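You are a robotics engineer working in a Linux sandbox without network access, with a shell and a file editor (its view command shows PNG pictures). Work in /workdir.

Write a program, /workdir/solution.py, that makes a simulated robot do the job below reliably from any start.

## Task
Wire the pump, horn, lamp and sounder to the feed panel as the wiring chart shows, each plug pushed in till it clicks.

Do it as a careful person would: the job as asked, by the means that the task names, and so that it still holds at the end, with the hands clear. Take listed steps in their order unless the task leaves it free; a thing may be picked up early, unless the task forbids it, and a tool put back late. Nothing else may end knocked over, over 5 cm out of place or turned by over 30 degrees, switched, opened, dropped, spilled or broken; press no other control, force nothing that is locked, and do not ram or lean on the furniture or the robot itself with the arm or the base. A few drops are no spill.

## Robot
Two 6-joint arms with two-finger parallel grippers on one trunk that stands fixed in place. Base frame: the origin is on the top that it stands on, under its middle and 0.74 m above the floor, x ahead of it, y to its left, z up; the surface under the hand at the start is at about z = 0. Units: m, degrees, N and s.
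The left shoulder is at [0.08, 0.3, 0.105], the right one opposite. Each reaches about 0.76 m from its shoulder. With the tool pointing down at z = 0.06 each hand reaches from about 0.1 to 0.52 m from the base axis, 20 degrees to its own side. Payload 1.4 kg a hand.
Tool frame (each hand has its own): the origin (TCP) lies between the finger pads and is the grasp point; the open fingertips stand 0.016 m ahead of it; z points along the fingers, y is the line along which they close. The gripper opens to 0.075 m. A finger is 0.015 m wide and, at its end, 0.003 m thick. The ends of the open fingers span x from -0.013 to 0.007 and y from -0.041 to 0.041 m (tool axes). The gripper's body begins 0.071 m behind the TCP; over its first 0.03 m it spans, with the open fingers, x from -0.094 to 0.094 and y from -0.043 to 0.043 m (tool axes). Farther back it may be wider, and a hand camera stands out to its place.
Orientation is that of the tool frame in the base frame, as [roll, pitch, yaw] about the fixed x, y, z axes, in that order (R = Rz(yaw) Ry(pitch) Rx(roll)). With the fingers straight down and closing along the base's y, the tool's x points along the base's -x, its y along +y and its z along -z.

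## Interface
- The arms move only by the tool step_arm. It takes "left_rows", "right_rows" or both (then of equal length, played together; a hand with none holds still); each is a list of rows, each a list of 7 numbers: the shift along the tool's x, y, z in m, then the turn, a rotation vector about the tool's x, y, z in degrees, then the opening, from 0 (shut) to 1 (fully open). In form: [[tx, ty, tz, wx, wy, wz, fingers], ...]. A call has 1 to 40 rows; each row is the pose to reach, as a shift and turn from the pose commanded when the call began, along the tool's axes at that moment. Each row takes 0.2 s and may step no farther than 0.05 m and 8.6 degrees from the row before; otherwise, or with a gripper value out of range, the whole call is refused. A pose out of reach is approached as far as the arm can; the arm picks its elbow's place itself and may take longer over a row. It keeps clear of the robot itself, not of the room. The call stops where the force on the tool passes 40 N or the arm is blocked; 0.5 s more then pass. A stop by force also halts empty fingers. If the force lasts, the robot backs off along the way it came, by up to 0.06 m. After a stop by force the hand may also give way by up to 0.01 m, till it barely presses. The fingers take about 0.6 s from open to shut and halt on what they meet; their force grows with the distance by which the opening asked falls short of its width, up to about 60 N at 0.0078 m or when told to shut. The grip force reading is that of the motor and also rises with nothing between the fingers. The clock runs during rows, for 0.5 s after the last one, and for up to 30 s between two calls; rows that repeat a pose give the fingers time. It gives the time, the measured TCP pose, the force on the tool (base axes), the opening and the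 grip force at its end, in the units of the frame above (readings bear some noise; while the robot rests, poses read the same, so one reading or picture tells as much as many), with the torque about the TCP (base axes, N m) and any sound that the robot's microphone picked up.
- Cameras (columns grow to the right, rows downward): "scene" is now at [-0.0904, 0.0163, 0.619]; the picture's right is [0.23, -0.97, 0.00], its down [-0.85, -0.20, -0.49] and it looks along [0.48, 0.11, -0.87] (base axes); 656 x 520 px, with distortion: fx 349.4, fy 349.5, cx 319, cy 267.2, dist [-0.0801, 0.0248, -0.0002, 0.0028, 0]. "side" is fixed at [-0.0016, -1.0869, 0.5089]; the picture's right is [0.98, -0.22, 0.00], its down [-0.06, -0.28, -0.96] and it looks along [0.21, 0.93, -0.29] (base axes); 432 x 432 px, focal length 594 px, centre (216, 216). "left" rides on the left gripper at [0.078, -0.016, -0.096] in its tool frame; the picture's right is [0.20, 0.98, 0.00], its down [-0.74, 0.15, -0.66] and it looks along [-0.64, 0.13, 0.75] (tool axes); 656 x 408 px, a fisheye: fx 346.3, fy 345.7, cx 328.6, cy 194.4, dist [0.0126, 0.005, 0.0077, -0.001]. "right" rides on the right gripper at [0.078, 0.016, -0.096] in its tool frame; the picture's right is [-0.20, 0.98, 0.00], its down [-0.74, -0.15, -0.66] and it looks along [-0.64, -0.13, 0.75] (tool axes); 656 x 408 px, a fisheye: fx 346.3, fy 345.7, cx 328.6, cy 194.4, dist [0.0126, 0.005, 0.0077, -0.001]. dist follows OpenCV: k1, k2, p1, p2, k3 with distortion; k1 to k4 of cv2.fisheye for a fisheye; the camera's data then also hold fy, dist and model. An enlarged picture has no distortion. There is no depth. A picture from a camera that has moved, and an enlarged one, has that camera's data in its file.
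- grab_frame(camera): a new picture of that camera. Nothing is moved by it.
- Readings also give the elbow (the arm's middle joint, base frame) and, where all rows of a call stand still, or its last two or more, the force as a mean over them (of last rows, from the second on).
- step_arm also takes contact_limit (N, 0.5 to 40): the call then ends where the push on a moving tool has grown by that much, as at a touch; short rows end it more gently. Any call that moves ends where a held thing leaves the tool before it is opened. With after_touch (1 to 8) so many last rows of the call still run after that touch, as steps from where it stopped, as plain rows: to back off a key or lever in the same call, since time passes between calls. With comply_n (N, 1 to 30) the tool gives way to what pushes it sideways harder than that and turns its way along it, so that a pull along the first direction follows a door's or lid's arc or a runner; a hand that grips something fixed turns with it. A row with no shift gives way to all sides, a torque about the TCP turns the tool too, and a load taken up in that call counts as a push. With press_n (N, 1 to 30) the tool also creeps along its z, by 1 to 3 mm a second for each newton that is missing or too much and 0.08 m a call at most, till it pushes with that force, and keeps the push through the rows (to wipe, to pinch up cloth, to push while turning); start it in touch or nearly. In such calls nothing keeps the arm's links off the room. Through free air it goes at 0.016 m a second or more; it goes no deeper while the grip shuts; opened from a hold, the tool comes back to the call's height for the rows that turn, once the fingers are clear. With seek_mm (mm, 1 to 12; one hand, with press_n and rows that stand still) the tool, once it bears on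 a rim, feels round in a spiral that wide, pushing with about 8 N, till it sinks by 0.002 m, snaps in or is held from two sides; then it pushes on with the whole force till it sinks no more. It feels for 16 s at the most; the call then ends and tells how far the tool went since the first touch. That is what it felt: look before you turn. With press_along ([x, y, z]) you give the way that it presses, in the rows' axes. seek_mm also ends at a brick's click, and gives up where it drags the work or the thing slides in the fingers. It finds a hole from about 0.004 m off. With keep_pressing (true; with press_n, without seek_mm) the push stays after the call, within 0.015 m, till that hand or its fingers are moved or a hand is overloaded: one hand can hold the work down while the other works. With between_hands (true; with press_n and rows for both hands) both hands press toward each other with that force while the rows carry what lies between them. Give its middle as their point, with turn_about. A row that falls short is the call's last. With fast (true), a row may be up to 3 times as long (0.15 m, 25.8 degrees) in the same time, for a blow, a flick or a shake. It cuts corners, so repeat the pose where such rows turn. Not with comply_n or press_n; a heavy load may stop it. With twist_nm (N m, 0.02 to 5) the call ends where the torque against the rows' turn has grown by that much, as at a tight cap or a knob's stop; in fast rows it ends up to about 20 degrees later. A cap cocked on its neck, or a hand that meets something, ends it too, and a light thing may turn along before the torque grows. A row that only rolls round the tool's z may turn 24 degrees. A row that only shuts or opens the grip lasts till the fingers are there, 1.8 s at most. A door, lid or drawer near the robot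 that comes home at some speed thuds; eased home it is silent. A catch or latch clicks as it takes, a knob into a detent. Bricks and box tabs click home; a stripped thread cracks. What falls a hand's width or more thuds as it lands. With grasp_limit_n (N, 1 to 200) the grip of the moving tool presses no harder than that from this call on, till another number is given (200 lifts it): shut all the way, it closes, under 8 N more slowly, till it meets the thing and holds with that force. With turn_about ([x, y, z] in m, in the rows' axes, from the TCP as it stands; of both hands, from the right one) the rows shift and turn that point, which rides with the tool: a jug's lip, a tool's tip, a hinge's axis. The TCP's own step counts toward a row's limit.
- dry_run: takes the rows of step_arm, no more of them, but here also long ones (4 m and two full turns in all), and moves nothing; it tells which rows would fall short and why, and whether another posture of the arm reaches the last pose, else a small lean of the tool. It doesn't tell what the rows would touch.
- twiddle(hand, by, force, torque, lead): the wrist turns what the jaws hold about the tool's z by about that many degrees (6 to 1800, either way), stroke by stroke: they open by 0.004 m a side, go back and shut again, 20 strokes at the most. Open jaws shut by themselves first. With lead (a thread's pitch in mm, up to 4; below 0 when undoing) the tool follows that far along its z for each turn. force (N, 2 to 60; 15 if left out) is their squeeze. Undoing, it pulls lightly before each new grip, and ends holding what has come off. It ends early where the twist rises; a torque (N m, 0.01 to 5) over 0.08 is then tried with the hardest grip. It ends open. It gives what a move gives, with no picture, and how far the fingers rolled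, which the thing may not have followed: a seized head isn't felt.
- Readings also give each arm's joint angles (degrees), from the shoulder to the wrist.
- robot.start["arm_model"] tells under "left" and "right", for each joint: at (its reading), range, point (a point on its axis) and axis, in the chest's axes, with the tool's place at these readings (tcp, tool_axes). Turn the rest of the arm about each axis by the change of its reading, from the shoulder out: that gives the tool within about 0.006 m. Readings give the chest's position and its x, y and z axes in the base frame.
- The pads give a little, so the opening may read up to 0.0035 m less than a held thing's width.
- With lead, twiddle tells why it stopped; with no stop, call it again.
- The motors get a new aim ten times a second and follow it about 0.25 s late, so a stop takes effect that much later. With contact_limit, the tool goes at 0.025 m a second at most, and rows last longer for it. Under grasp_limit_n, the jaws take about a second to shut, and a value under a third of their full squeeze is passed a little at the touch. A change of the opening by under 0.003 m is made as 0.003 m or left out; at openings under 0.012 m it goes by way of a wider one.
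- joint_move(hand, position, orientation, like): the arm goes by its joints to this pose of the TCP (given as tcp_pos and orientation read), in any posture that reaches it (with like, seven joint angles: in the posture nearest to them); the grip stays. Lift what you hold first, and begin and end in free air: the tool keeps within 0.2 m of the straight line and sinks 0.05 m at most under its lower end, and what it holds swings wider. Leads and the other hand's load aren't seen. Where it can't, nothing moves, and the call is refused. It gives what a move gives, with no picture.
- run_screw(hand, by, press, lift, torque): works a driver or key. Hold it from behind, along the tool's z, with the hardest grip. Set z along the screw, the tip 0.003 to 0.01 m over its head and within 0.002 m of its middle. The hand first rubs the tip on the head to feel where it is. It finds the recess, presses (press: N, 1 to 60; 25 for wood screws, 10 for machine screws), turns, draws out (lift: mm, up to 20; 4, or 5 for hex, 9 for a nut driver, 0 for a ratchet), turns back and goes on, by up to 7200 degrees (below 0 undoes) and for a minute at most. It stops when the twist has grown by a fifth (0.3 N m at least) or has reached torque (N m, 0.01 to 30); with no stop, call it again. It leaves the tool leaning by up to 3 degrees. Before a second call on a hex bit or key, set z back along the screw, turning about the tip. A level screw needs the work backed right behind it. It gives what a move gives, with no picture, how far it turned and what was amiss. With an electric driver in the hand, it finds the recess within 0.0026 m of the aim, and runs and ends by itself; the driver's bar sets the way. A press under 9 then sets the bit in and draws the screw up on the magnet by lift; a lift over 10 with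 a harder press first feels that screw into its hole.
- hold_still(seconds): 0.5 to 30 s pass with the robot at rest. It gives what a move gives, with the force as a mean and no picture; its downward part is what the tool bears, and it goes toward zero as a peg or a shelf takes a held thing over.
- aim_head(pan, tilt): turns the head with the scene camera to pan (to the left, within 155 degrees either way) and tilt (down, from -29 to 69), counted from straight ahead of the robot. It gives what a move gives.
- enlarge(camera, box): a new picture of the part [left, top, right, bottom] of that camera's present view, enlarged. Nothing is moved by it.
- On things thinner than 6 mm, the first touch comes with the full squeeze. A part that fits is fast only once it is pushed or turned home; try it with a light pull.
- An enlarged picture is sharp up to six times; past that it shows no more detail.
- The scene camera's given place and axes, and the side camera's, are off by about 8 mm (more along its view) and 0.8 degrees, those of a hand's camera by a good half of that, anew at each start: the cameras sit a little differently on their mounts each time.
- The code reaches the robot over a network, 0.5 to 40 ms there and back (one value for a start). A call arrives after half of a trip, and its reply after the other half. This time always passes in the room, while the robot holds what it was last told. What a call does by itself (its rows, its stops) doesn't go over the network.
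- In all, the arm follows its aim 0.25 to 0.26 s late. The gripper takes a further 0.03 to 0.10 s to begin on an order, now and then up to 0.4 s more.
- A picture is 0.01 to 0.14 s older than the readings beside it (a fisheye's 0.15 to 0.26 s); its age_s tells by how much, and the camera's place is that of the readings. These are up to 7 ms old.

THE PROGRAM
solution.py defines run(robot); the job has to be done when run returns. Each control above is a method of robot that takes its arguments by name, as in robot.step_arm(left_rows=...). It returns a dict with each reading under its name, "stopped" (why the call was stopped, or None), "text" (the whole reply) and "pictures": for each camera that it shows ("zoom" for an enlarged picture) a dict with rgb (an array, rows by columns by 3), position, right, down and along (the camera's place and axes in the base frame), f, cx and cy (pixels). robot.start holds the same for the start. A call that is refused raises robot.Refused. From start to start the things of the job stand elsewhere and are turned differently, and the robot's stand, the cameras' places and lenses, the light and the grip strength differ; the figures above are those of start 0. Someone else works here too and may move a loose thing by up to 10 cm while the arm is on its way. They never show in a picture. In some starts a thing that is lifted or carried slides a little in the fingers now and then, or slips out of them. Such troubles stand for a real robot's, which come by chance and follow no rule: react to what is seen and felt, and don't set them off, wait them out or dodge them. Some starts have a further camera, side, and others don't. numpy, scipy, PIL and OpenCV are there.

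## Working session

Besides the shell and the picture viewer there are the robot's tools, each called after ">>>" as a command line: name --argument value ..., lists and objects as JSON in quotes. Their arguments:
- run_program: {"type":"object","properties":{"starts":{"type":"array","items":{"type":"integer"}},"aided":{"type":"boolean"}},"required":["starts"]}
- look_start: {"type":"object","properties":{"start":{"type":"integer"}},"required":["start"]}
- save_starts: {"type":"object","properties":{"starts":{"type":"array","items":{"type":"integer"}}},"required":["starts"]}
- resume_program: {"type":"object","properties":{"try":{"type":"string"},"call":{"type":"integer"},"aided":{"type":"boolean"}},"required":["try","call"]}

Start 0 reads:
time_s: 0.0
left_tcp_pos: [0.3998, 0.2965, 0.13]
left_orientation: [-179.6, 0.5, -179.6]
left_contact_force: [-0.5, -0.2, 0.1]
left_wrist_torque: [-0.01, -0.01, -0.02]
left_finger_gap: 0.0751
left_gripper_force: 0.1
left_joint angles: [0.3, 24.8, 0.0, 73.0, 81.7, 89.6, 0.7]
left_elbow: [0.191, 0.2991, 0.3449]
right_tcp_pos: [0.3995, -0.2971, 0.1305]
right_orientation: [179.6, 0.5, 179.5]
right_contact_force: [0.1, 1.0, -0.5]
right_wrist_torque: [-0.01, 0.0, -0.02]
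right_finger_gap: 0.0751
right_gripper_force: 0.1
right_joint angles: [0.2, 24.8, 0.0, 72.9, 81.8, 89.6, 0.7]
right_elbow: [0.1909, -0.2992, 0.345]
chest position: [-0.0, -0.0002, 0.1048]
chest axes: [[1.0, 0.0, 0.0], [0.0, 1.0, 0.0], [0.0, 0.0, 1.0]]
head pan, tilt: [13.2, 60.3]
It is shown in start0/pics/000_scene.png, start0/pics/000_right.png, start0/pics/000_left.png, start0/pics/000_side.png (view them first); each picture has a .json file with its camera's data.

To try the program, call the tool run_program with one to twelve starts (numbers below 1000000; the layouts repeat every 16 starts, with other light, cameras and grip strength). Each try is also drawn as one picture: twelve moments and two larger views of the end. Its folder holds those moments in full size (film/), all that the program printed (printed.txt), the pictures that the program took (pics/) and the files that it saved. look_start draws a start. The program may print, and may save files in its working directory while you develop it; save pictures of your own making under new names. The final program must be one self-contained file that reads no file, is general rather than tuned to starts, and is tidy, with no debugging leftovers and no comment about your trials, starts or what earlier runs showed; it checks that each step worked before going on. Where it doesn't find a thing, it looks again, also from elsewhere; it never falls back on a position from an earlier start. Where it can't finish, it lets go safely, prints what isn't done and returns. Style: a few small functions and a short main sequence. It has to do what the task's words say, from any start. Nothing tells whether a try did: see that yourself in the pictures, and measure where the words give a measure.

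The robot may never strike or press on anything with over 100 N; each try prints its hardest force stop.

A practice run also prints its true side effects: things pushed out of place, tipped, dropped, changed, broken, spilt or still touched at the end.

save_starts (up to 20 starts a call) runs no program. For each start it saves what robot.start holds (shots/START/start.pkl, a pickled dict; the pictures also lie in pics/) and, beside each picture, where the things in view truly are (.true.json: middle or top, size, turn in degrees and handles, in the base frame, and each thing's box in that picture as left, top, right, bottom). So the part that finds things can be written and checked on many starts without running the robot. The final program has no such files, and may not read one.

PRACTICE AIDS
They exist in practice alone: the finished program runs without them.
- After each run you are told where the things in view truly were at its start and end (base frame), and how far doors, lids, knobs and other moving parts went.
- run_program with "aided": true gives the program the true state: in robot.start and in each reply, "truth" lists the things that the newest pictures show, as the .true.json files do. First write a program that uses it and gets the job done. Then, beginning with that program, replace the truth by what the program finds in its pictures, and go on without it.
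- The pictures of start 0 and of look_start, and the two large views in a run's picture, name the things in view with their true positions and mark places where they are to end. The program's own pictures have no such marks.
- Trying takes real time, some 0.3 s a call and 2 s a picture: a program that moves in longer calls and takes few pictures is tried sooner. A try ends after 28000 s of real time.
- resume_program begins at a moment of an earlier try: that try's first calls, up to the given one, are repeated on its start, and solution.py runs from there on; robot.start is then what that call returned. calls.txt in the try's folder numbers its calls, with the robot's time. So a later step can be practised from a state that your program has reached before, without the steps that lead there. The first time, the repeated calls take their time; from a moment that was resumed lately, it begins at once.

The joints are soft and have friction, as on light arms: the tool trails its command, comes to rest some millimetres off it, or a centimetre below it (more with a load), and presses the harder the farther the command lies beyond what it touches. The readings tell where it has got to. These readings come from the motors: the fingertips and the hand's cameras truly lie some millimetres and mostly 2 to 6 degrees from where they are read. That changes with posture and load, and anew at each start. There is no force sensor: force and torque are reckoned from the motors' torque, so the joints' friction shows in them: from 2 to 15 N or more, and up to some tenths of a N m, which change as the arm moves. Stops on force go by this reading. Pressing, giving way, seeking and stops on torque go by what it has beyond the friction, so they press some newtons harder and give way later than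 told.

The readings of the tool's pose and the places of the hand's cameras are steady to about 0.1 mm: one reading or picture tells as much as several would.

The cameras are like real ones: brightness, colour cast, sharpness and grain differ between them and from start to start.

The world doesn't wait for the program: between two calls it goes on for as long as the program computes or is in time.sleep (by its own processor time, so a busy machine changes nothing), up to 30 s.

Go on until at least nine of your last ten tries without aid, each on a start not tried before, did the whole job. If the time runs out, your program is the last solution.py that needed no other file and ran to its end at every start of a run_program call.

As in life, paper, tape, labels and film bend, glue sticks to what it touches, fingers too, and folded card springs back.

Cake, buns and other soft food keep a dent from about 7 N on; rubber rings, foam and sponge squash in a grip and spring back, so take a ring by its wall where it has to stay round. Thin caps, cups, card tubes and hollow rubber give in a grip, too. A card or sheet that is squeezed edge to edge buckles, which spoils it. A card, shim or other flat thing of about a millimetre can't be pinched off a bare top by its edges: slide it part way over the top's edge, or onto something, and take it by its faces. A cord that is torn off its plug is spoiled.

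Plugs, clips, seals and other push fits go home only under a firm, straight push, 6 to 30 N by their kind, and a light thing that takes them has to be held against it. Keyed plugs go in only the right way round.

```bash
cd /workdir; ls -laR . | head -50; cat start0/pics/*.json; nproc; free -g; python3 -c "import cv2, scipy, numpy; print(cv2.__version__, scipy.__version__, numpy.__version__)"; pip list 2>/dev/null
```

```text
.:
total 16
drwxr-xr-x  4 agent agent 4096 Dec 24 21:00 .
drwxr-xr-x 22 root  root  4096 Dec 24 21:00 ..
drwxr-xr-x  2 agent agent 4096 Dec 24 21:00 pics
drwxr-xr-x  3 agent agent 4096 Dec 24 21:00 start0

./pics:
total 8
drwxr-xr-x 2 agent agent 4096 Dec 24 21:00 .
drwxr-xr-x 4 agent agent 4096 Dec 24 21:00 ..

./start0:
total 12
drwxr-xr-x 3 agent agent 4096 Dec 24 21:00 .
drwxr-xr-x 4 agent agent 4096 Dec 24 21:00 ..
drwxr-xr-x 2 agent agent 4096 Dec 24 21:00 pics

./start0/pics:
total 1644
drwxr-xr-x 2 agent agent   4096 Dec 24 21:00 .
drwxr-xr-x 3 agent agent   4096 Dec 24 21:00 ..
-rw-r--r-- 1 agent agent    272 Jan  1  1970 000_left.json
-rw-r--r-- 1 agent agent 435422 Jan  1  1970 000_left.png
-rw-r--r-- 1 agent agent    273 Jan  1  1970 000_right.json
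-rw-r--r-- 1 agent agent 406450 Jan  1  1970 000_right.png
-rw-r--r-- 1 agent agent    275 Jan  1  1970 000_scene.json
-rw-r--r-- 1 agent agent 503100 Jan  1  1970 000_scene.png
-rw-r--r-- 1 agent agent    200 Jan  1  1970 000_side.json
-rw-r--r-- 1 agent agent 307011 Jan  1  1970 000_side.png
{"position": [0.3213, 0.2814, 0.2249], "right": [-0.2103, 0.9776, -0.0084], "down": [0.7314, 0.163, 0.6622], "along": [0.6488, 0.1332, -0.7493], "f": 346.3, "cx": 328.6, "cy": 194.4, "fy": 345.7, "dist": [0.0126, 0.005, 0.0077, -0.001], "model": "fisheye", "age_s": 0.224}{"position": [0.3197, -0.281, 0.2259], "right": [0.2104, 0.9776, 0.0095], "down": [0.7314, -0.1639, 0.6619], "along": [0.6487, -0.1323, -0.7495], "f": 346.3, "cx": 328.6, "cy": 194.4, "fy": 345.7, "dist": [0.0126, 0.005, 0.0077, -0.001], "model": "fisheye", "age_s": 0.191}{"position": [-0.0904, 0.0163, 0.619], "right": [0.2285, -0.9735, 0.0], "down": [-0.846, -0.1986, -0.4948], "along": [0.4817, 0.1131, -0.869], "f": 349.4, "cx": 319.0, "cy": 267.2, "fy": 349.5, "dist": [-0.0801, 0.0248, -0.0002, 0.0028, 0], "model": "radial", "age_s": 0.045}{"position": [-0.0016, -1.0869, 0.5089], "right": [0.9752, -0.2214, 0.0], "down": [-0.0647, -0.2849, -0.9564], "along": [0.2117, 0.9326, -0.2922], "f": 593.5, "cx": 216.0, "cy": 216.0, "age_s": 0.038}2
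               total        used        free      shared  buff/cache   available
Mem:               3           0           3           0           0           3
Swap:              0           0           0
4.12.0 1.16.1 2.3.5
```

View /workdir/start0/pics/000_scene.png

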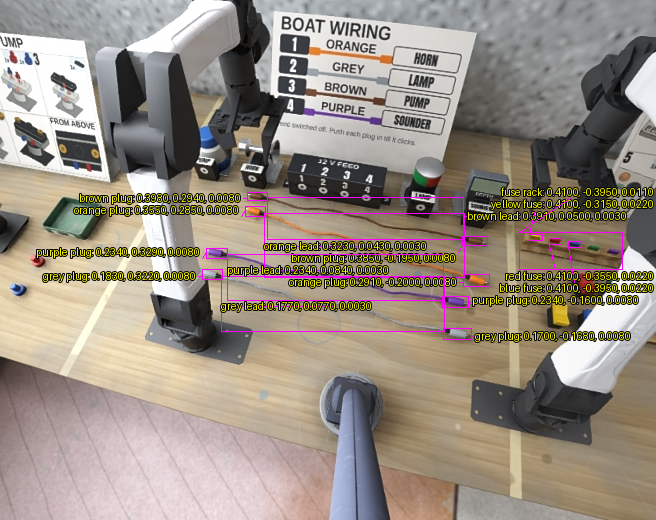

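View /workdir/start0/pics/000_right.png

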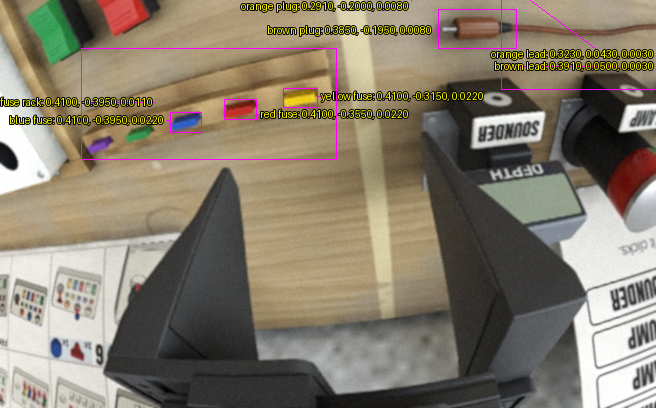

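View /workdir/start0/pics/000_left.png

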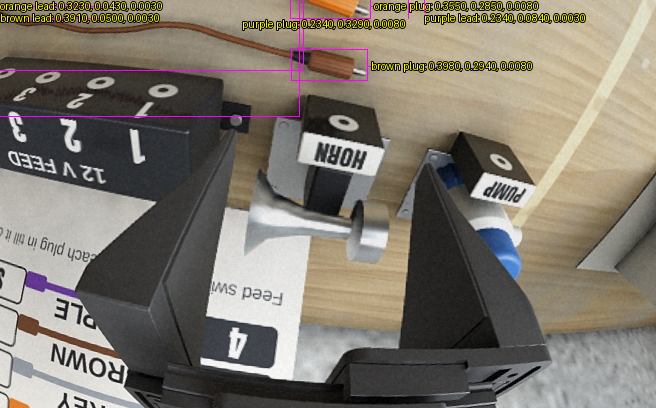

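View /workdir/start0/pics/000_side.png

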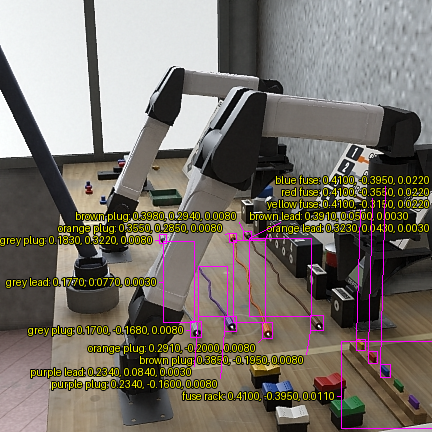

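>>> save_starts --starts '[0,1,2,3,4,5,6,7,8,9,10,11,12,13,14,15]'

```text
shots/0: start.pkl, pics/000_scene.true.json, pics/000_right.true.json, pics/000_left.true.json, pics/000_side.true.json
shots/1: start.pkl, pics/000_scene.true.json, pics/000_right.true.json, pics/000_left.true.json, pics/000_side.true.json
shots/2: start.pkl, pics/000_scene.true.json, pics/000_right.true.json, pics/000_left.true.json, pics/000_side.true.json
shots/3: start.pkl, pics/000_scene.true.json, pics/000_right.true.json, pics/000_left.true.json, pics/000_side.true.json
shots/4: start.pkl, pics/000_scene.true.json, pics/000_right.true.json, pics/000_left.true.json, pics/000_side.true.json
shots/5: start.pkl, pics/000_scene.true.json, pics/000_right.true.json, pics/000_left.true.json, pics/000_side.true.json
shots/6: start.pkl, pics/000_scene.true.json, pics/000_right.true.json, pics/000_left.true.json, pics/000_side.true.json
shots/7: start.pkl, pics/000_scene.true.json, pics/000_right.true.json, pics/000_left.true.json, pics/000_side.true.json
shots/8: start.pkl, pics/000_scene.true.json, pics/000_right.true.json, pics/000_left.true.json, pics/000_side.true.json
shots/9: start.pkl, pics/000_scene.true.json, pics/000_right.true.json, pics/000_left.true.json, pics/000_side.true.json
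shots/10: start.pkl, pics/000_scene.true.json, pics/000_right.true.json, pics/000_left.true.json, pics/000_side.true.json
shots/11: start.pkl, pics/000_scene.true.json, pics/000_right.true.json, pics/000_left.true.json, pics/000_side.true.json
shots/12: start.pkl, pics/000_scene.true.json, pics/000_right.true.json, pics/000_left.true.json, pics/000_side.true.json
shots/13: start.pkl, pics/000_scene.true.json, pics/000_right.true.json, pics/000_left.true.json, pics/000_side.true.json
shots/14: start.pkl, pics/000_scene.true.json, pics/000_right.true.json, pics/000_left.true.json, pics/000_side.true.json
shots/15: start.pkl, pics/000_scene.true.json, pics/000_right.true.json, pics/000_left.true.json, pics/000_side.true.json
```

```bash
cd /workdir; python3 -c "
from PIL import Image
for g in range(4):
    M=Image.new('RGB',(656*2,520*2))
    for i in range(4):
        M.paste(Image.open(f'shots/{g*4+i}/pics/000_scene.png'),((i%2)*656,(i//2)*520))
    M.save(f'pics/m{g}.png')
"
```

```text
(no output)
```

View /workdir/pics/m0.png

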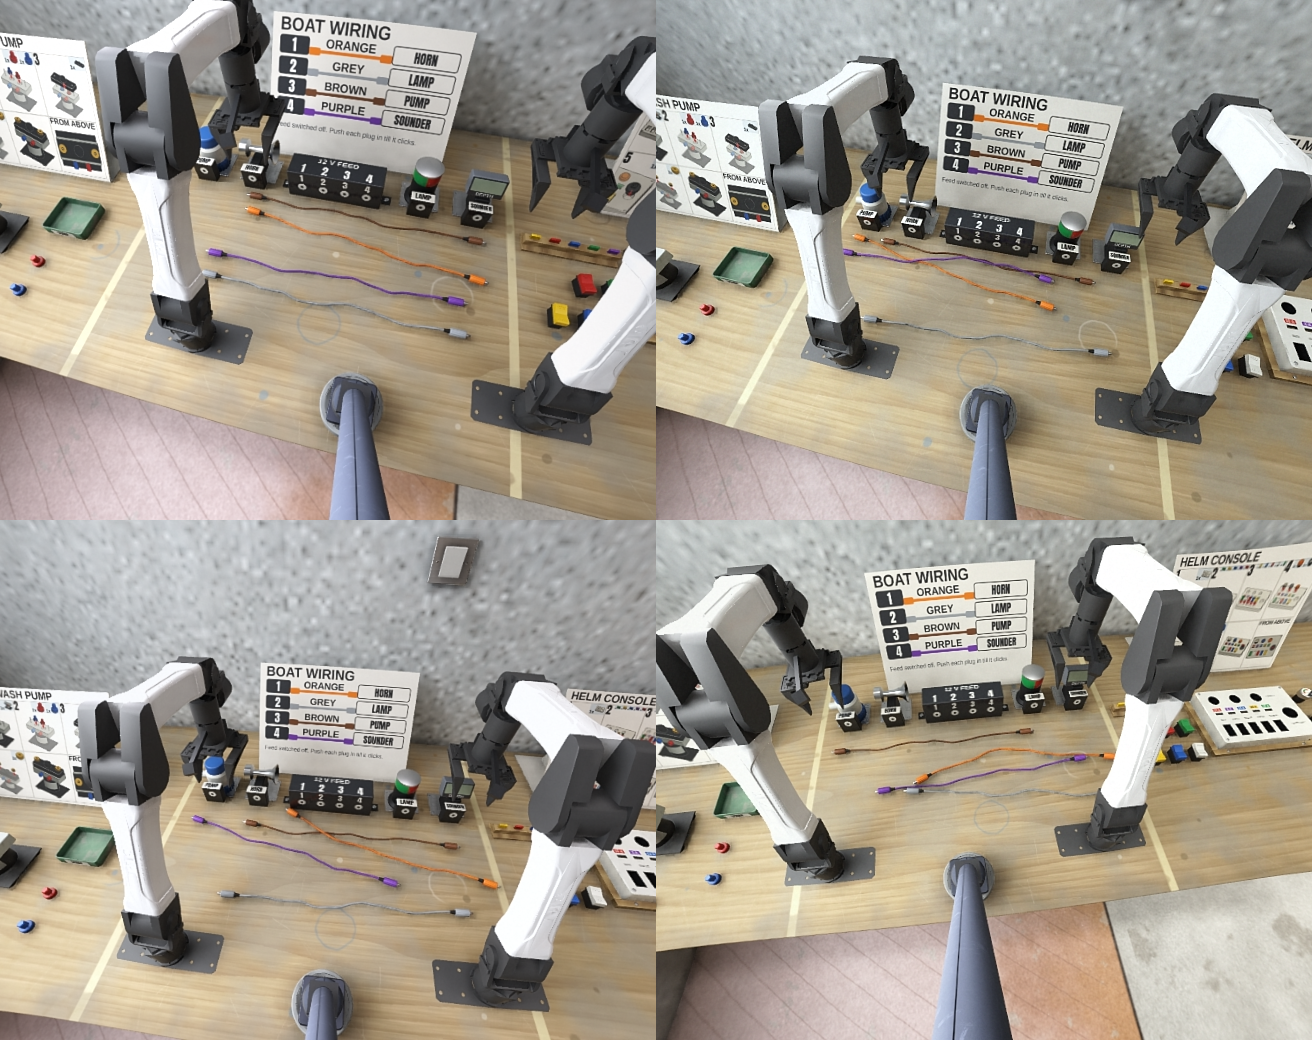

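View /workdir/pics/m1.png

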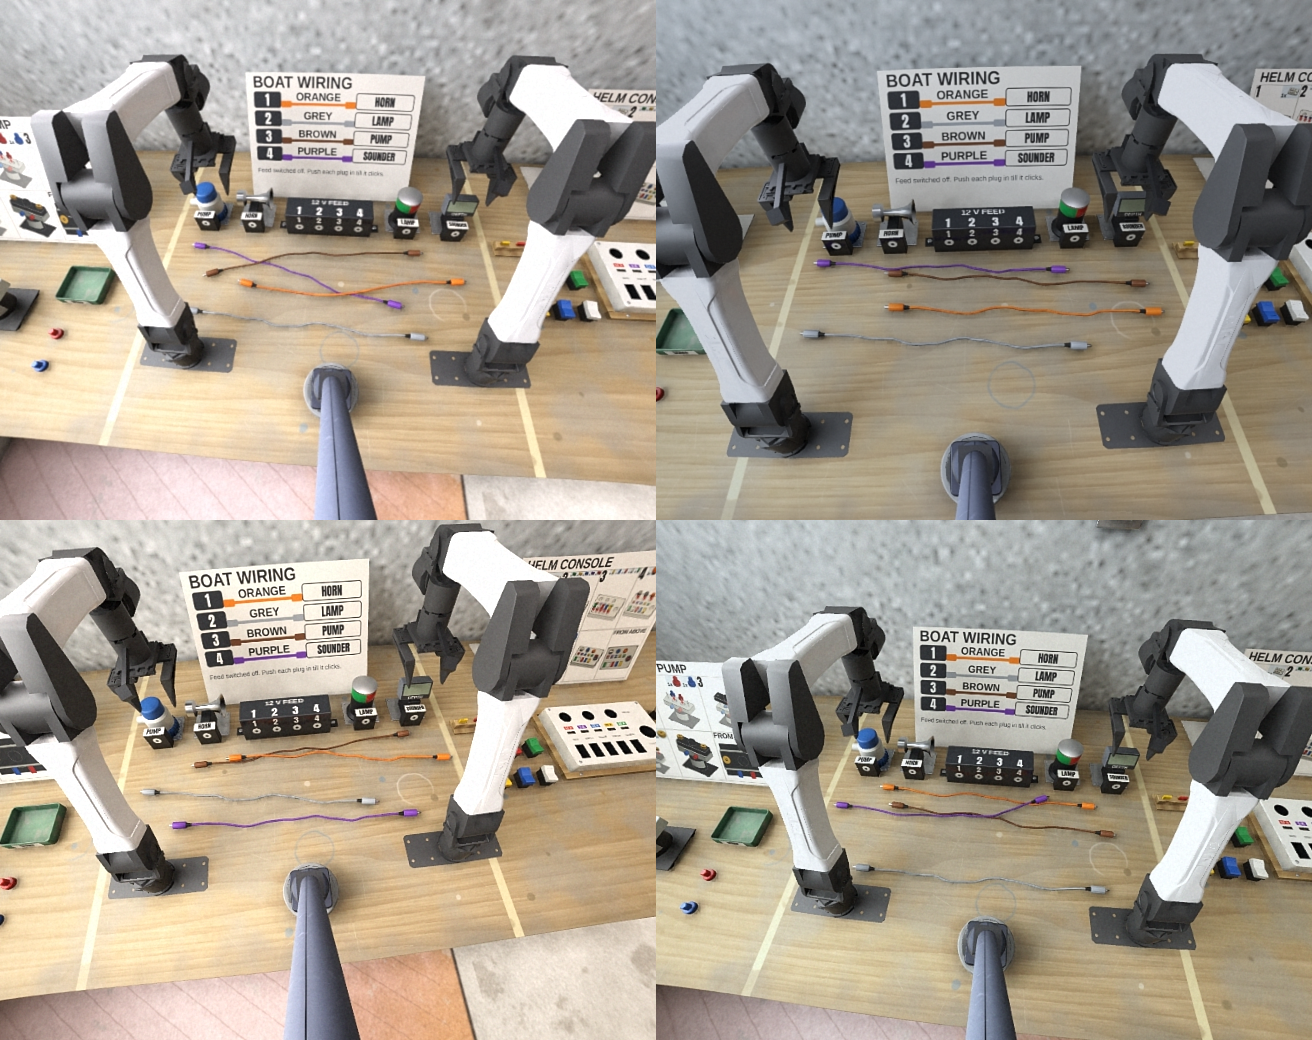

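View /workdir/pics/m2.png

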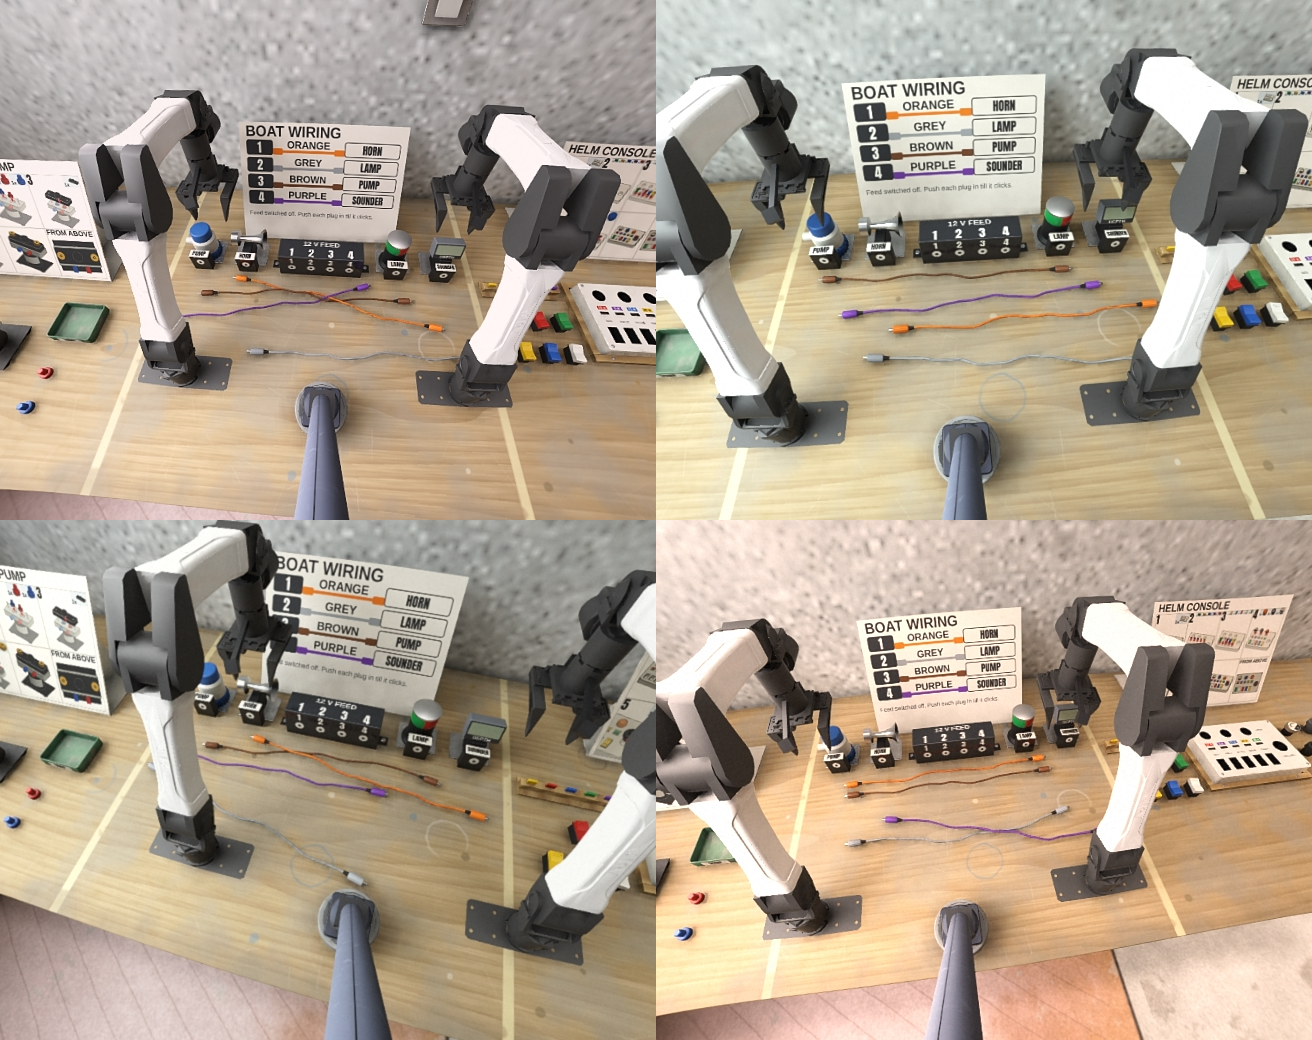

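View /workdir/pics/m3.png

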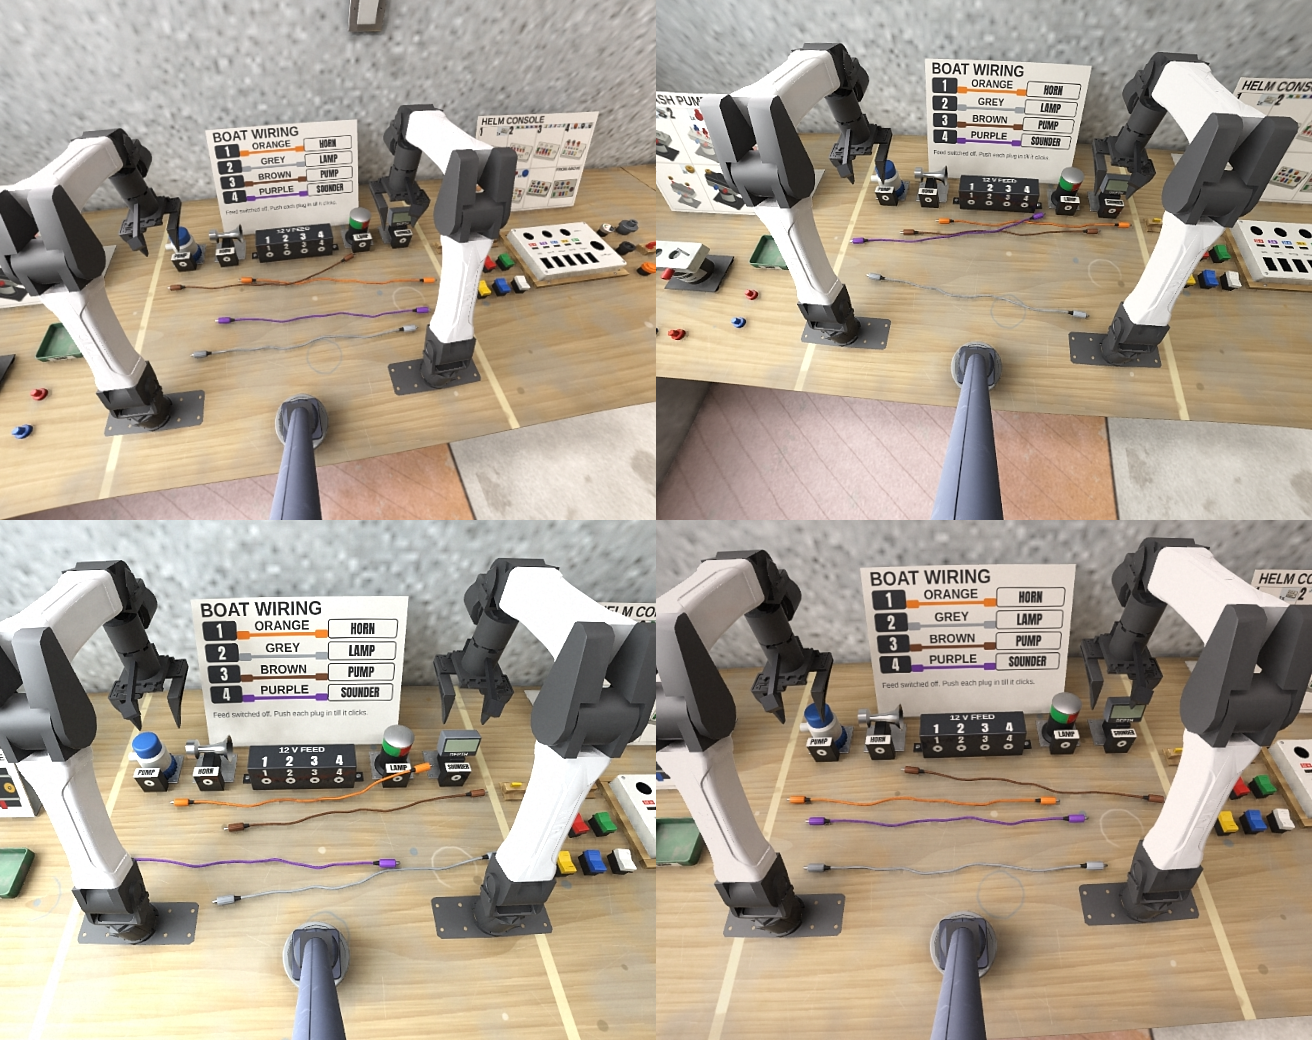

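```bash
cd /workdir; python3 -c "
import json,pickle,glob
for s in range(16):
    d=pickle.load(open(f'shots/{s}/start.pkl','rb'))
    print('start',s,list(d['pictures']),d['pictures']['scene']['position'],d['pictures']['scene']['f'],d['head pan, tilt'],d['left_tcp_pos'],d['chest position'])
    seen={}
    for f in glob.glob(f'shots/{s}/pics/*.true.json'):
        for t in json.load(open(f))['things']:
            seen[(t['name'],tuple(t['centre']))]=t
    for k in sorted(seen):
        t=seen[k]
        if 'plug' in t['name']: print('   ',t['name'],t['centre'],t.get('yaw'),t.get('tilt'),end=';')
    print()
    print('    ',[(k[0],k[1]) for k in sorted(seen) if 'plug' not in k[0] and 'lead' not in k[0] and ('rack' in k[0] or 'fuse' not in k[0])])
"
```

```text
start 0 ['scene', 'right', 'left', 'side'] [-0.0904  0.0163  0.619 ] 349.4 [13.2, 60.3] [0.3998, 0.2965, 0.13] [-0.0, -0.0002, 0.1048]
    brown plug [0.385, -0.195, 0.008] 179.0 90;    brown plug [0.398, 0.294, 0.008] -2.0 90;    grey plug [0.17, -0.168, 0.008] 179.0 90;    grey plug [0.183, 0.322, 0.008] -2.0 90;    orange plug [0.291, -0.2, 0.008] 173.0 90;    orange plug [0.355, 0.285, 0.008] -8.0 90;    purple plug [0.234, -0.16, 0.008] -180.0 90;    purple plug [0.234, 0.329, 0.008] 0.0 90;
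     [('fuse rack', (0.41, -0.395, 0.011))]
start 1 ['scene', 'right', 'left', 'side'] [-0.0859  0.0149  0.6232] 306.0 [11.4, 57.1] [0.3997, 0.2966, 0.1264] [-0.0001, -0.0001, 0.1052]
    brown plug [0.333, -0.176, 0.008] -3.0 90;    brown plug [0.347, 0.314, 0.008] -2.0 90;    grey plug [0.138, 0.281, 0.008] 3.0 90;    grey plug [0.166, -0.208, 0.008] -177.0 90;    orange plug [0.251, -0.089, 0.007] 169.0 90;    orange plug [0.343, 0.392, 0.007] -9.0 90;    purple plug [0.294, 0.405, 0.007] 179.0 90;    purple plug [0.32, -0.08, 0.007] -9.0 89;
     [('fuse rack', (0.36, -0.445, 0.011))]
start 2 ['scene', 'right', 'left', 'side'] [-0.0738  0.0075  0.6371] 303.9 [5.0, 47.3] [0.3996, 0.2964, 0.1206] [0.0001, -0.0, 0.1051]
    brown plug [0.351, -0.277, 0.008] 176.0 90;    brown plug [0.364, 0.211, 0.008] -8.0 90;    grey plug [0.176, 0.217, 0.008] 1.0 90;    grey plug [0.188, -0.273, 0.008] -178.0 90;    orange plug [0.26, -0.35, 0.007] 162.0 90;    orange plug [0.408, 0.113, 0.007] -29.0 90;    purple plug [0.243, -0.127, 0.008] 166.0 90;    purple plug [0.358, 0.349, 0.008] -14.0 90;
     [('fuse rack', (0.41, -0.495, 0.011))]
start 3 ['scene', 'right', 'left', 'side'] [-0.0928 -0.0074  0.6156] 283.0 [-6.3, 63.2] [0.3995, 0.2966, 0.1303] [0.0, 0.0, 0.105]
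    brown plug [0.358, 0.303, 0.008] 0.0 90;    brown plug [0.362, -0.186, 0.008] -180.0 90;    grey plug [0.157, -0.374, 0.008] 173.0 90;    grey plug [0.219, 0.112, 0.008] -7.0 90;    orange plug [0.25, 0.089, 0.007] 24.0 90;    orange plug [0.261, -0.385, 0.007] 168.0 90;    purple plug [0.229, 0.182, 0.007] 3.0 90;    purple plug [0.264, -0.307, 0.007] -176.0 90;
     [('fuse rack', (0.41, -0.545, 0.011))]
start 4 ['scene', 'right', 'left', 'side'] [-0.0864  0.0044  0.6213] 299.5 [3.4, 58.6] [0.3969, 0.296, 0.1311] [0.0, -0.0, 0.105]
    brown plug [0.249, 0.289, 0.007] 22.0 90;    brown plug [0.331, -0.189, 0.007] -178.0 90;    grey plug [0.12, -0.176, 0.008] 176.0 90;    grey plug [0.151, 0.313, 0.008] -4.0 90;    orange plug [0.226, 0.202, 0.007] 166.0 90;    orange plug [0.256, -0.282, 0.007] 6.0 90;    purple plug [0.192, -0.133, 0.008] -14.0 90;    purple plug [0.323, 0.338, 0.008] 173.0 90;
     [('fuse rack', (0.36, -0.495, 0.011))]
start 5 ['scene', 'right', 'left', 'side'] [-0.0812 -0.0014  0.6268] 371.9 [-1.0, 54.4] [0.3992, 0.2966, 0.1341] [-0.0001, -0.0, 0.1049]
    brown plug [0.327, -0.335, 0.008] 175.0 90;    brown plug [0.369, 0.152, 0.008] -5.0 90;    grey plug [0.199, -0.19, 0.008] 176.0 90;    grey plug [0.236, 0.298, 0.008] -4.0 90;    orange plug [0.262, -0.346, 0.008] 177.0 90;    orange plug [0.289, 0.143, 0.008] -3.0 90;    purple plug [0.367, -0.18, 0.008] 176.0 90;    purple plug [0.401, 0.309, 0.008] -4.0 90;
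     [('fuse rack', (0.41, -0.545, 0.011))]
start 6 ['scene', 'right', 'left', 'side'] [-0.0919 -0.0075  0.6163] 302.4 [-6.3, 62.6] [0.3994, 0.2966, 0.129] [-0.0001, 0.0001, 0.1049]
    brown plug [0.313, 0.227, 0.008] -177.0 90;    brown plug [0.349, -0.261, 0.008] 2.0 90;    grey plug [0.178, -0.142, 0.008] 171.0 90;    grey plug [0.253, 0.342, 0.008] -9.0 90;    orange plug [0.273, -0.341, 0.007] -5.0 90;    orange plug [0.323, 0.146, 0.007] 177.0 89;    purple plug [0.14, -0.226, 0.008] 177.0 90;    purple plug [0.165, 0.263, 0.008] -3.0 90;
     [('fuse rack', (0.36, -0.495, 0.011))]
start 7 ['scene', 'right', 'left', 'side'] [-0.0817  0.0072  0.6267] 306.9 [5.2, 54.5] [0.3997, 0.297, 0.1305] [0.0001, 0.0001, 0.1049]
    brown plug [0.258, -0.257, 0.008] 176.0 90;    brown plug [0.291, 0.231, 0.008] -4.0 90;    grey plug [0.127, -0.22, 0.008] 180.0 90;    grey plug [0.129, 0.27, 0.008] 0.0 90;    orange plug [0.33, -0.223, 0.008] -2.0 90;    orange plug [0.342, 0.267, 0.008] -1.0 90;    purple plug [0.278, 0.368, 0.007] -1.0 90;    purple plug [0.339, -0.11, 0.007] -155.0 90;
     [('fuse rack', (0.36, -0.495, 0.011))]
start 8 ['scene', 'right', 'left', 'side'] [-0.0823  0.0053  0.6258] 293.0 [3.9, 55.1] [0.3998, 0.2962, 0.1307] [-0.0002, 0.0, 0.105]
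    brown plug [0.251, 0.298, 0.007] -173.0 90;    brown plug [0.261, -0.188, 0.007] 1.0 90;    grey plug [0.113, 0.147, 0.008] 2.0 90;    grey plug [0.128, -0.343, 0.008] -178.0 90;    orange plug [0.195, -0.256, 0.007] 170.0 90;    orange plug [0.299, 0.22, 0.007] -7.0 90;    purple plug [0.172, 0.387, 0.007] -167.0 90;    purple plug [0.293, -0.087, 0.008] 32.0 86;
     [('fuse rack', (0.31, -0.495, 0.011))]
start 9 ['scene', 'right', 'left', 'side'] [-0.0826 -0.0068  0.6256] 346.8 [-5.0, 55.4] [0.3998, 0.2967, 0.1304] [-0.0001, -0.0, 0.1049]
    brown plug [0.337, -0.219, 0.008] 179.0 90;    brown plug [0.344, 0.271, 0.008] -1.0 90;    grey plug [0.131, -0.331, 0.008] 176.0 90;    grey plug [0.166, 0.157, 0.008] -4.0 90;    orange plug [0.221, 0.113, 0.008] 2.0 90;    orange plug [0.241, -0.376, 0.008] -178.0 90;    purple plug [0.259, 0.215, 0.008] 4.0 90;    purple plug [0.293, -0.273, 0.008] -176.0 90;
     [('fuse rack', (0.36, -0.545, 0.011))]
start 10 ['scene', 'right', 'left', 'side'] [-0.0906  0.018   0.6193] 339.8 [14.5, 60.2] [0.3999, 0.2965, 0.13] [0.0001, -0.0001, 0.1049]
    brown plug [0.292, 0.375, 0.007] 6.0 90;    brown plug [0.322, -0.11, 0.007] 168.0 90;    grey plug [0.079, 0.002, 0.008] 165.0 90;    grey plug [0.204, 0.475, 0.008] -15.0 90;    orange plug [0.263, -0.21, 0.007] 173.0 90;    orange plug [0.335, 0.276, 0.007] -9.0 90;    purple plug [0.258, 0.483, 0.008] 1.0 90;    purple plug [0.265, -0.006, 0.008] -179.0 90;
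     [('fuse rack', (0.36, -0.395, 0.011))]
start 11 ['scene', 'right', 'left', 'side'] [-0.0845 -0.0107  0.624 ] 301.0 [-8.0, 56.5] [0.3996, 0.296, 0.1365] [0.0, 0.0001, 0.105]
    brown plug [0.344, 0.235, 0.008] 1.0 90;    brown plug [0.356, -0.254, 0.008] -179.0 90;    grey plug [0.212, 0.221, 0.008] 2.0 90;    grey plug [0.232, -0.264, 0.008] -166.0 90;    orange plug [0.377, 0.242, 0.008] 2.0 90;    orange plug [0.396, -0.248, 0.008] -178.0 90;    purple plug [0.167, -0.34, 0.007] 2.0 90;    purple plug [0.261, 0.137, 0.007] 170.0 90;
     [('fuse rack', (0.41, -0.545, 0.011))]
start 12 ['scene', 'right', 'left', 'side'] [-0.0801 -0.0122  0.6292] 281.7 [-8.7, 52.7] [0.3993, 0.2966, 0.1293] [-0.0, -0.0, 0.1048]
    brown plug [0.369, 0.3, 0.007] -4.0 90;    brown plug [0.406, -0.177, 0.007] -154.0 90;    grey plug [0.169, -0.276, 0.008] 180.0 90;    grey plug [0.173, 0.214, 0.008] 0.0 90;    orange plug [0.297, -0.376, 0.008] 174.0 90;    orange plug [0.366, 0.109, 0.008] -9.0 90;    purple plug [0.212, -0.325, 0.008] 175.0 90;    purple plug [0.252, 0.163, 0.008] -5.0 90;
     [('fuse rack', (0.41, -0.545, 0.011))]
start 13 ['scene', 'right', 'left', 'side'] [-0.0904  0.0058  0.6176] 278.1 [4.8, 61.5] [0.3998, 0.2968, 0.1301] [0.0, 0.0, 0.105]
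    brown plug [0.333, 0.201, 0.008] 4.0 90;    brown plug [0.372, -0.287, 0.008] 5.0 90;    grey plug [0.135, -0.226, 0.008] 173.0 90;    grey plug [0.196, 0.26, 0.008] -7.0 90;    orange plug [0.376, 0.111, 0.008] 3.0 90;    orange plug [0.4, -0.378, 0.008] -177.0 90;    purple plug [0.298, 0.33, 0.007] 8.0 90;    purple plug [0.411, -0.142, 0.007] -156.0 90;
     [('fuse rack', (0.41, -0.545, 0.011))]
start 14 ['scene', 'right', 'left', 'side'] [-0.0843 -0.002   0.6233] 357.5 [-1.5, 57.0] [0.3997, 0.2963, 0.1305] [-0.0001, -0.0002, 0.105]
    brown plug [0.237, 0.148, 0.008] 7.0 90;    brown plug [0.304, -0.337, 0.008] 5.0 90;    grey plug [0.097, 0.151, 0.008] 8.0 90;    grey plug [0.166, -0.333, 0.008] -172.0 90;    orange plug [0.295, 0.265, 0.007] -180.0 90;    orange plug [0.33, -0.213, 0.062] -37.0 96;    purple plug [0.158, -0.131, 0.008] 178.0 90;    purple plug [0.172, 0.358, 0.008] -2.0 90;
     [('fuse rack', (0.31, -0.495, 0.011))]
start 15 ['scene', 'right', 'left', 'side'] [-0.0848 -0.004   0.6229] 359.5 [-3.0, 57.3] [0.3992, 0.2961, 0.1182] [0.0001, 0.0, 0.1048]
    brown plug [0.256, -0.387, 0.008] 170.0 90;    brown plug [0.342, 0.095, 0.008] -10.0 90;    grey plug [0.125, -0.233, 0.008] 178.0 90;    grey plug [0.14, 0.256, 0.008] -2.0 90;    orange plug [0.261, -0.17, 0.008] 178.0 90;    orange plug [0.281, 0.319, 0.008] -2.0 90;    purple plug [0.22, -0.218, 0.008] 178.0 90;    purple plug [0.232, 0.271, 0.008] -1.0 90;
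     [('fuse rack', (0.36, -0.545, 0.011))]
```

>>> look_start --start 14

```text
time_s: 0.0
left_tcp_pos: [0.3997, 0.2963, 0.1305]
left_orientation: [-179.5, 0.5, -179.6]
left_contact_force: [-1.2, -0.3, -0.2]
left_wrist_torque: [0.04, -0.01, 0.01]
left_finger_gap: 0.075
left_gripper_force: 0.1
left_joint angles: [0.3, 24.9, 0.0, 72.9, 81.8, 89.5, 0.7]
left_elbow: [0.1909, 0.2989, 0.3451]
right_tcp_pos: [0.3997, -0.2967, 0.1307]
right_orientation: [179.6, 0.4, 179.5]
right_contact_force: [-0.5, 0.3, -0.1]
right_wrist_torque: [-0.01, 0.01, 0.01]
right_finger_gap: 0.075
right_gripper_force: 0.0
right_joint angles: [0.3, 24.9, 0.0, 72.8, 81.9, 89.6, 0.8]
right_elbow: [0.1909, -0.2989, 0.345]
chest position: [-0.0001, -0.0002, 0.105]
chest axes: [[1.0, 0.0, 0.0], [0.0, 1.0, 0.0], [0.0, 0.0, 1.0]]
head pan, tilt: [-1.5, 57.0]
pictures: runs/002_start14/pics/000_scene.png, runs/002_start14/pics/000_right.png, runs/002_start14/pics/000_left.png, runs/002_start14/pics/000_side.png
```

View /workdir/runs/002_start14/pics/000_scene.png

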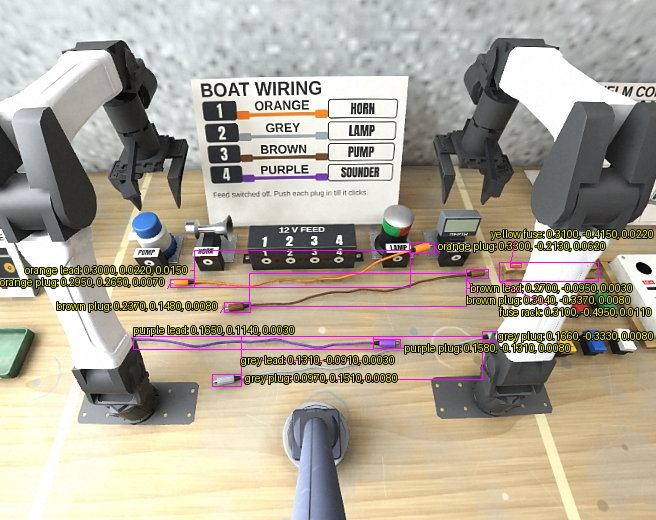

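```bash
cd /workdir; cat > solution.py <<'E'
import numpy as np, pickle
def run(robot):
    print([m for m in dir(robot) if not m.startswith('_')])
    print(robot.start.get('truth'))
    r=robot.aim_head(pan=0,tilt=55)
    print(r['text']); print(r.keys(), r['pictures'].keys())
    r=robot.grab_frame(camera='scene')
    print(r['text'])
    for b in ([170,170,330,290],[260,170,420,290],[350,170,510,290],[180,40,460,240],[170,240,330,360]):
        r=robot.enlarge(camera='scene',box=b)
        print(r['text']); 
        print({k:(v.shape if k=='rgb' else v) for k,v in r['pictures']['zoom'].items()})
    for b in ([280,0,440,120],[280,80,440,200]):
        r=robot.enlarge(camera='left',box=b)
        print({k:(v.shape if k=='rgb' else v) for k,v in r['pictures']['zoom'].items()})
    r=robot.step_arm(left_rows=[[0.02,0,-0.02,0,0,0,1],[0.04,0,-0.04,0,0,0,1]])
    print(r['text']); print(r.keys(), r['pictures'].keys())
    r=robot.step_arm(left_rows=[[0,0,0,0,0,0,0]]*4)
    print(r['text']); print(r.keys(), r['pictures'].keys())
    r=robot.grab_frame(camera='left')
    r=robot.dry_run(left_rows=[[-0.3,0,0,0,0,0,1]])
    print(r)
E
```

```text
(no output)
```

>>> run_program --starts '[0]' --aided true

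```text
start 0: the program ran to its end; ended at 5 s after 13 calls; force stops 0; side effects: none; picture: runs/003_start0/film.png
truly, at the start (base frame, m): orange lead middle [0.323, 0.043, 0.003]; orange plug middle [0.355, 0.285, 0.008], turned -8.0 degrees; orange plug middle [0.291, -0.2, 0.008], turned 173.0 degrees; grey lead middle [0.177, 0.077, 0.003]; grey plug middle [0.183, 0.322, 0.008], turned -2.0 degrees; grey plug middle [0.17, -0.168, 0.008], turned 179.0 degrees; brown lead middle [0.391, 0.05, 0.003]; brown plug middle [0.398, 0.294, 0.008], turned -2.0 degrees; brown plug middle [0.385, -0.195, 0.008], turned 179.0 degrees; purple lead middle [0.234, 0.084, 0.003]; purple plug middle [0.234, 0.329, 0.008], turned 0.0 degrees; purple plug middle [0.234, -0.16, 0.008], turned -180.0 degrees; yellow fuse middle [0.41, -0.315, 0.022], turned -90.0 degrees; red fuse middle [0.41, -0.355, 0.022], turned -90.0 degrees; blue fuse middle [0.41, -0.395, 0.022], turned -90.0 degrees; fuse rack middle [0.41, -0.395, 0.011], turned 0.0 degrees
truly, at the end (base frame, m): orange lead middle [0.323, 0.043, 0.003]; orange plug middle [0.355, 0.285, 0.008], turned -8.0 degrees; orange plug middle [0.291, -0.2, 0.008], turned 173.0 degrees; grey lead middle [0.177, 0.077, 0.003]; grey plug middle [0.183, 0.322, 0.008], turned -2.0 degrees; grey plug middle [0.17, -0.168, 0.008], turned 179.0 degrees; brown lead middle [0.391, 0.05, 0.003]; brown plug middle [0.398, 0.294, 0.008], turned -2.0 degrees; brown plug middle [0.385, -0.195, 0.008], turned 179.0 degrees; purple lead middle [0.234, 0.084, 0.003]; purple plug middle [0.234, 0.329, 0.008], turned 0.0 degrees; purple plug middle [0.234, -0.16, 0.008], turned -180.0 degrees; yellow fuse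 middle [0.41, -0.315, 0.022], turned -90.0 degrees; red fuse middle [0.41, -0.355, 0.022], turned -90.0 degrees; blue fuse middle [0.41, -0.395, 0.022], turned -90.0 degrees; fuse rack middle [0.41, -0.395, 0.011], turned 0.0 degrees
.0 degrees; no clear posture reaches the last pose from here)', 'truth': [{'name': 'orange lead', 'centre': [0.323, 0.043, 0.003], 'corners': [[0.294, -0.177, 0.008], [0.294, -0.177, 0.008], [0.352, 0.263, 0.008], [0.352, 0.263, 0.008]], 'top_z': 0.008}, {'name': 'orange plug', 'centre': [0.355, 0.285, 0.008], 'size': [0.015, 0.015, 0.05], 'yaw': -8.0, 'tilt': 90, 'foot_top_z': [0.0, 0.015]}, {'name': 'orange plug', 'centre': [0.291, -0.2, 0.008], 'size': [0.015, 0.015, 0.05], 'yaw': 173.0, 'tilt': 90, 'foot_top_z': [0.0, 0.015]}, {'name': 'grey lead', 'centre': [0.177, 0.077, 0.003], 'corners': [[0.183, 0.299, 0.008], [0.171, -0.145, 0.008], [0.171, -0.145, 0.008], [0.183, 0.299, 0.008]], 'top_z': 0.008}, {'name': 'grey plug', 'centre': [0.183, 0.322, 0.008], 'size': [0.015, 0.015, 0.05], 'yaw': -2.0, 'tilt': 90, 'foot_top_z': [0.0, 0.015]}, {'name': 'grey plug', 'centre': [0.17, -0.168, 0.008], 'size': [0.015, 0.015, 0.05], 'yaw': 179.0, 'tilt': 90, 'foot_top_z': [0.0, 0.015]}, {'name': 'brown lead', 'centre': [0.391, 0.05, 0.003], 'corners': [[0.385, -0.172, 0.008], [0.385, -0.172, 0.008], [0.397, 0.272, 0.008], [0.397, 0.272, 0.008]], 'top_z': 0.008}, {'name': 'brown plug', 'centre': [0.398, 0.294, 0.008], 'size': [0.015, 0.015, 0.05], 'yaw': -2.0, 'tilt': 90, 'foot_top_z': [0.0, 0.015]}, {'name': 'brown plug', 'centre': [0.385, -0.195, 0.008], 'size': [0.015, 0.015, 0.05], 'yaw': 179.0, 'tilt': 90, 'foot_top_z': [0.0, 0.015]}, {'name': 'purple lead', 'centre': [0.234, 0.084, 0.003], 'corners': [[0.234, 0.306, 0.008], [0.234, -0.138, 0.008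], [0.234, -0.138, 0.008], [0.234, 0.306, 0.008]], 'top_z': 0.008}, {'name': 'purple plug', 'centre': [0.234, 0.329, 0.008], 'size': [0.015, 0.015, 0.05], 'yaw': 0.0, 'tilt': 90, 'foot_top_z': [0.0, 0.015]}, {'name': 'purple plug', 'centre': [0.234, -0.16, 0.008], 'size': [0.015, 0.015, 0.05], 'yaw': -180.0, 'tilt': 90, 'foot_top_z': [0.0, 0.015]}, {'name': 'yellow fuse', 'centre': [0.41, -0.315, 0.022], 'size': [0.019, 0.005, 0.019], 'yaw': -90.0, 'tilt': 0, 'foot_top_z': [0.012, 0.031]}, {'name': 'red fuse', 'centre': [0.41, -0.355, 0.022], 'size': [0.019, 0.005, 0.019], 'yaw': -90.0, 'tilt': 0, 'foot_top_z': [0.012, 0.031]}, {'name': 'blue fuse', 'centre': [0.41, -0.395, 0.022], 'size': [0.019, 0.005, 0.019], 'yaw': -90.0, 'tilt': 0, 'foot_top_z': [0.012, 0.031]}, {'name': 'fuse rack', 'centre': [0.41, -0.395, 0.011], 'size': [0.044, 0.2, 0.022], 'yaw': 0.0, 'tilt': 0, 'foot_top_z': [0.0, 0.022]}], 'pictures': {}}
```

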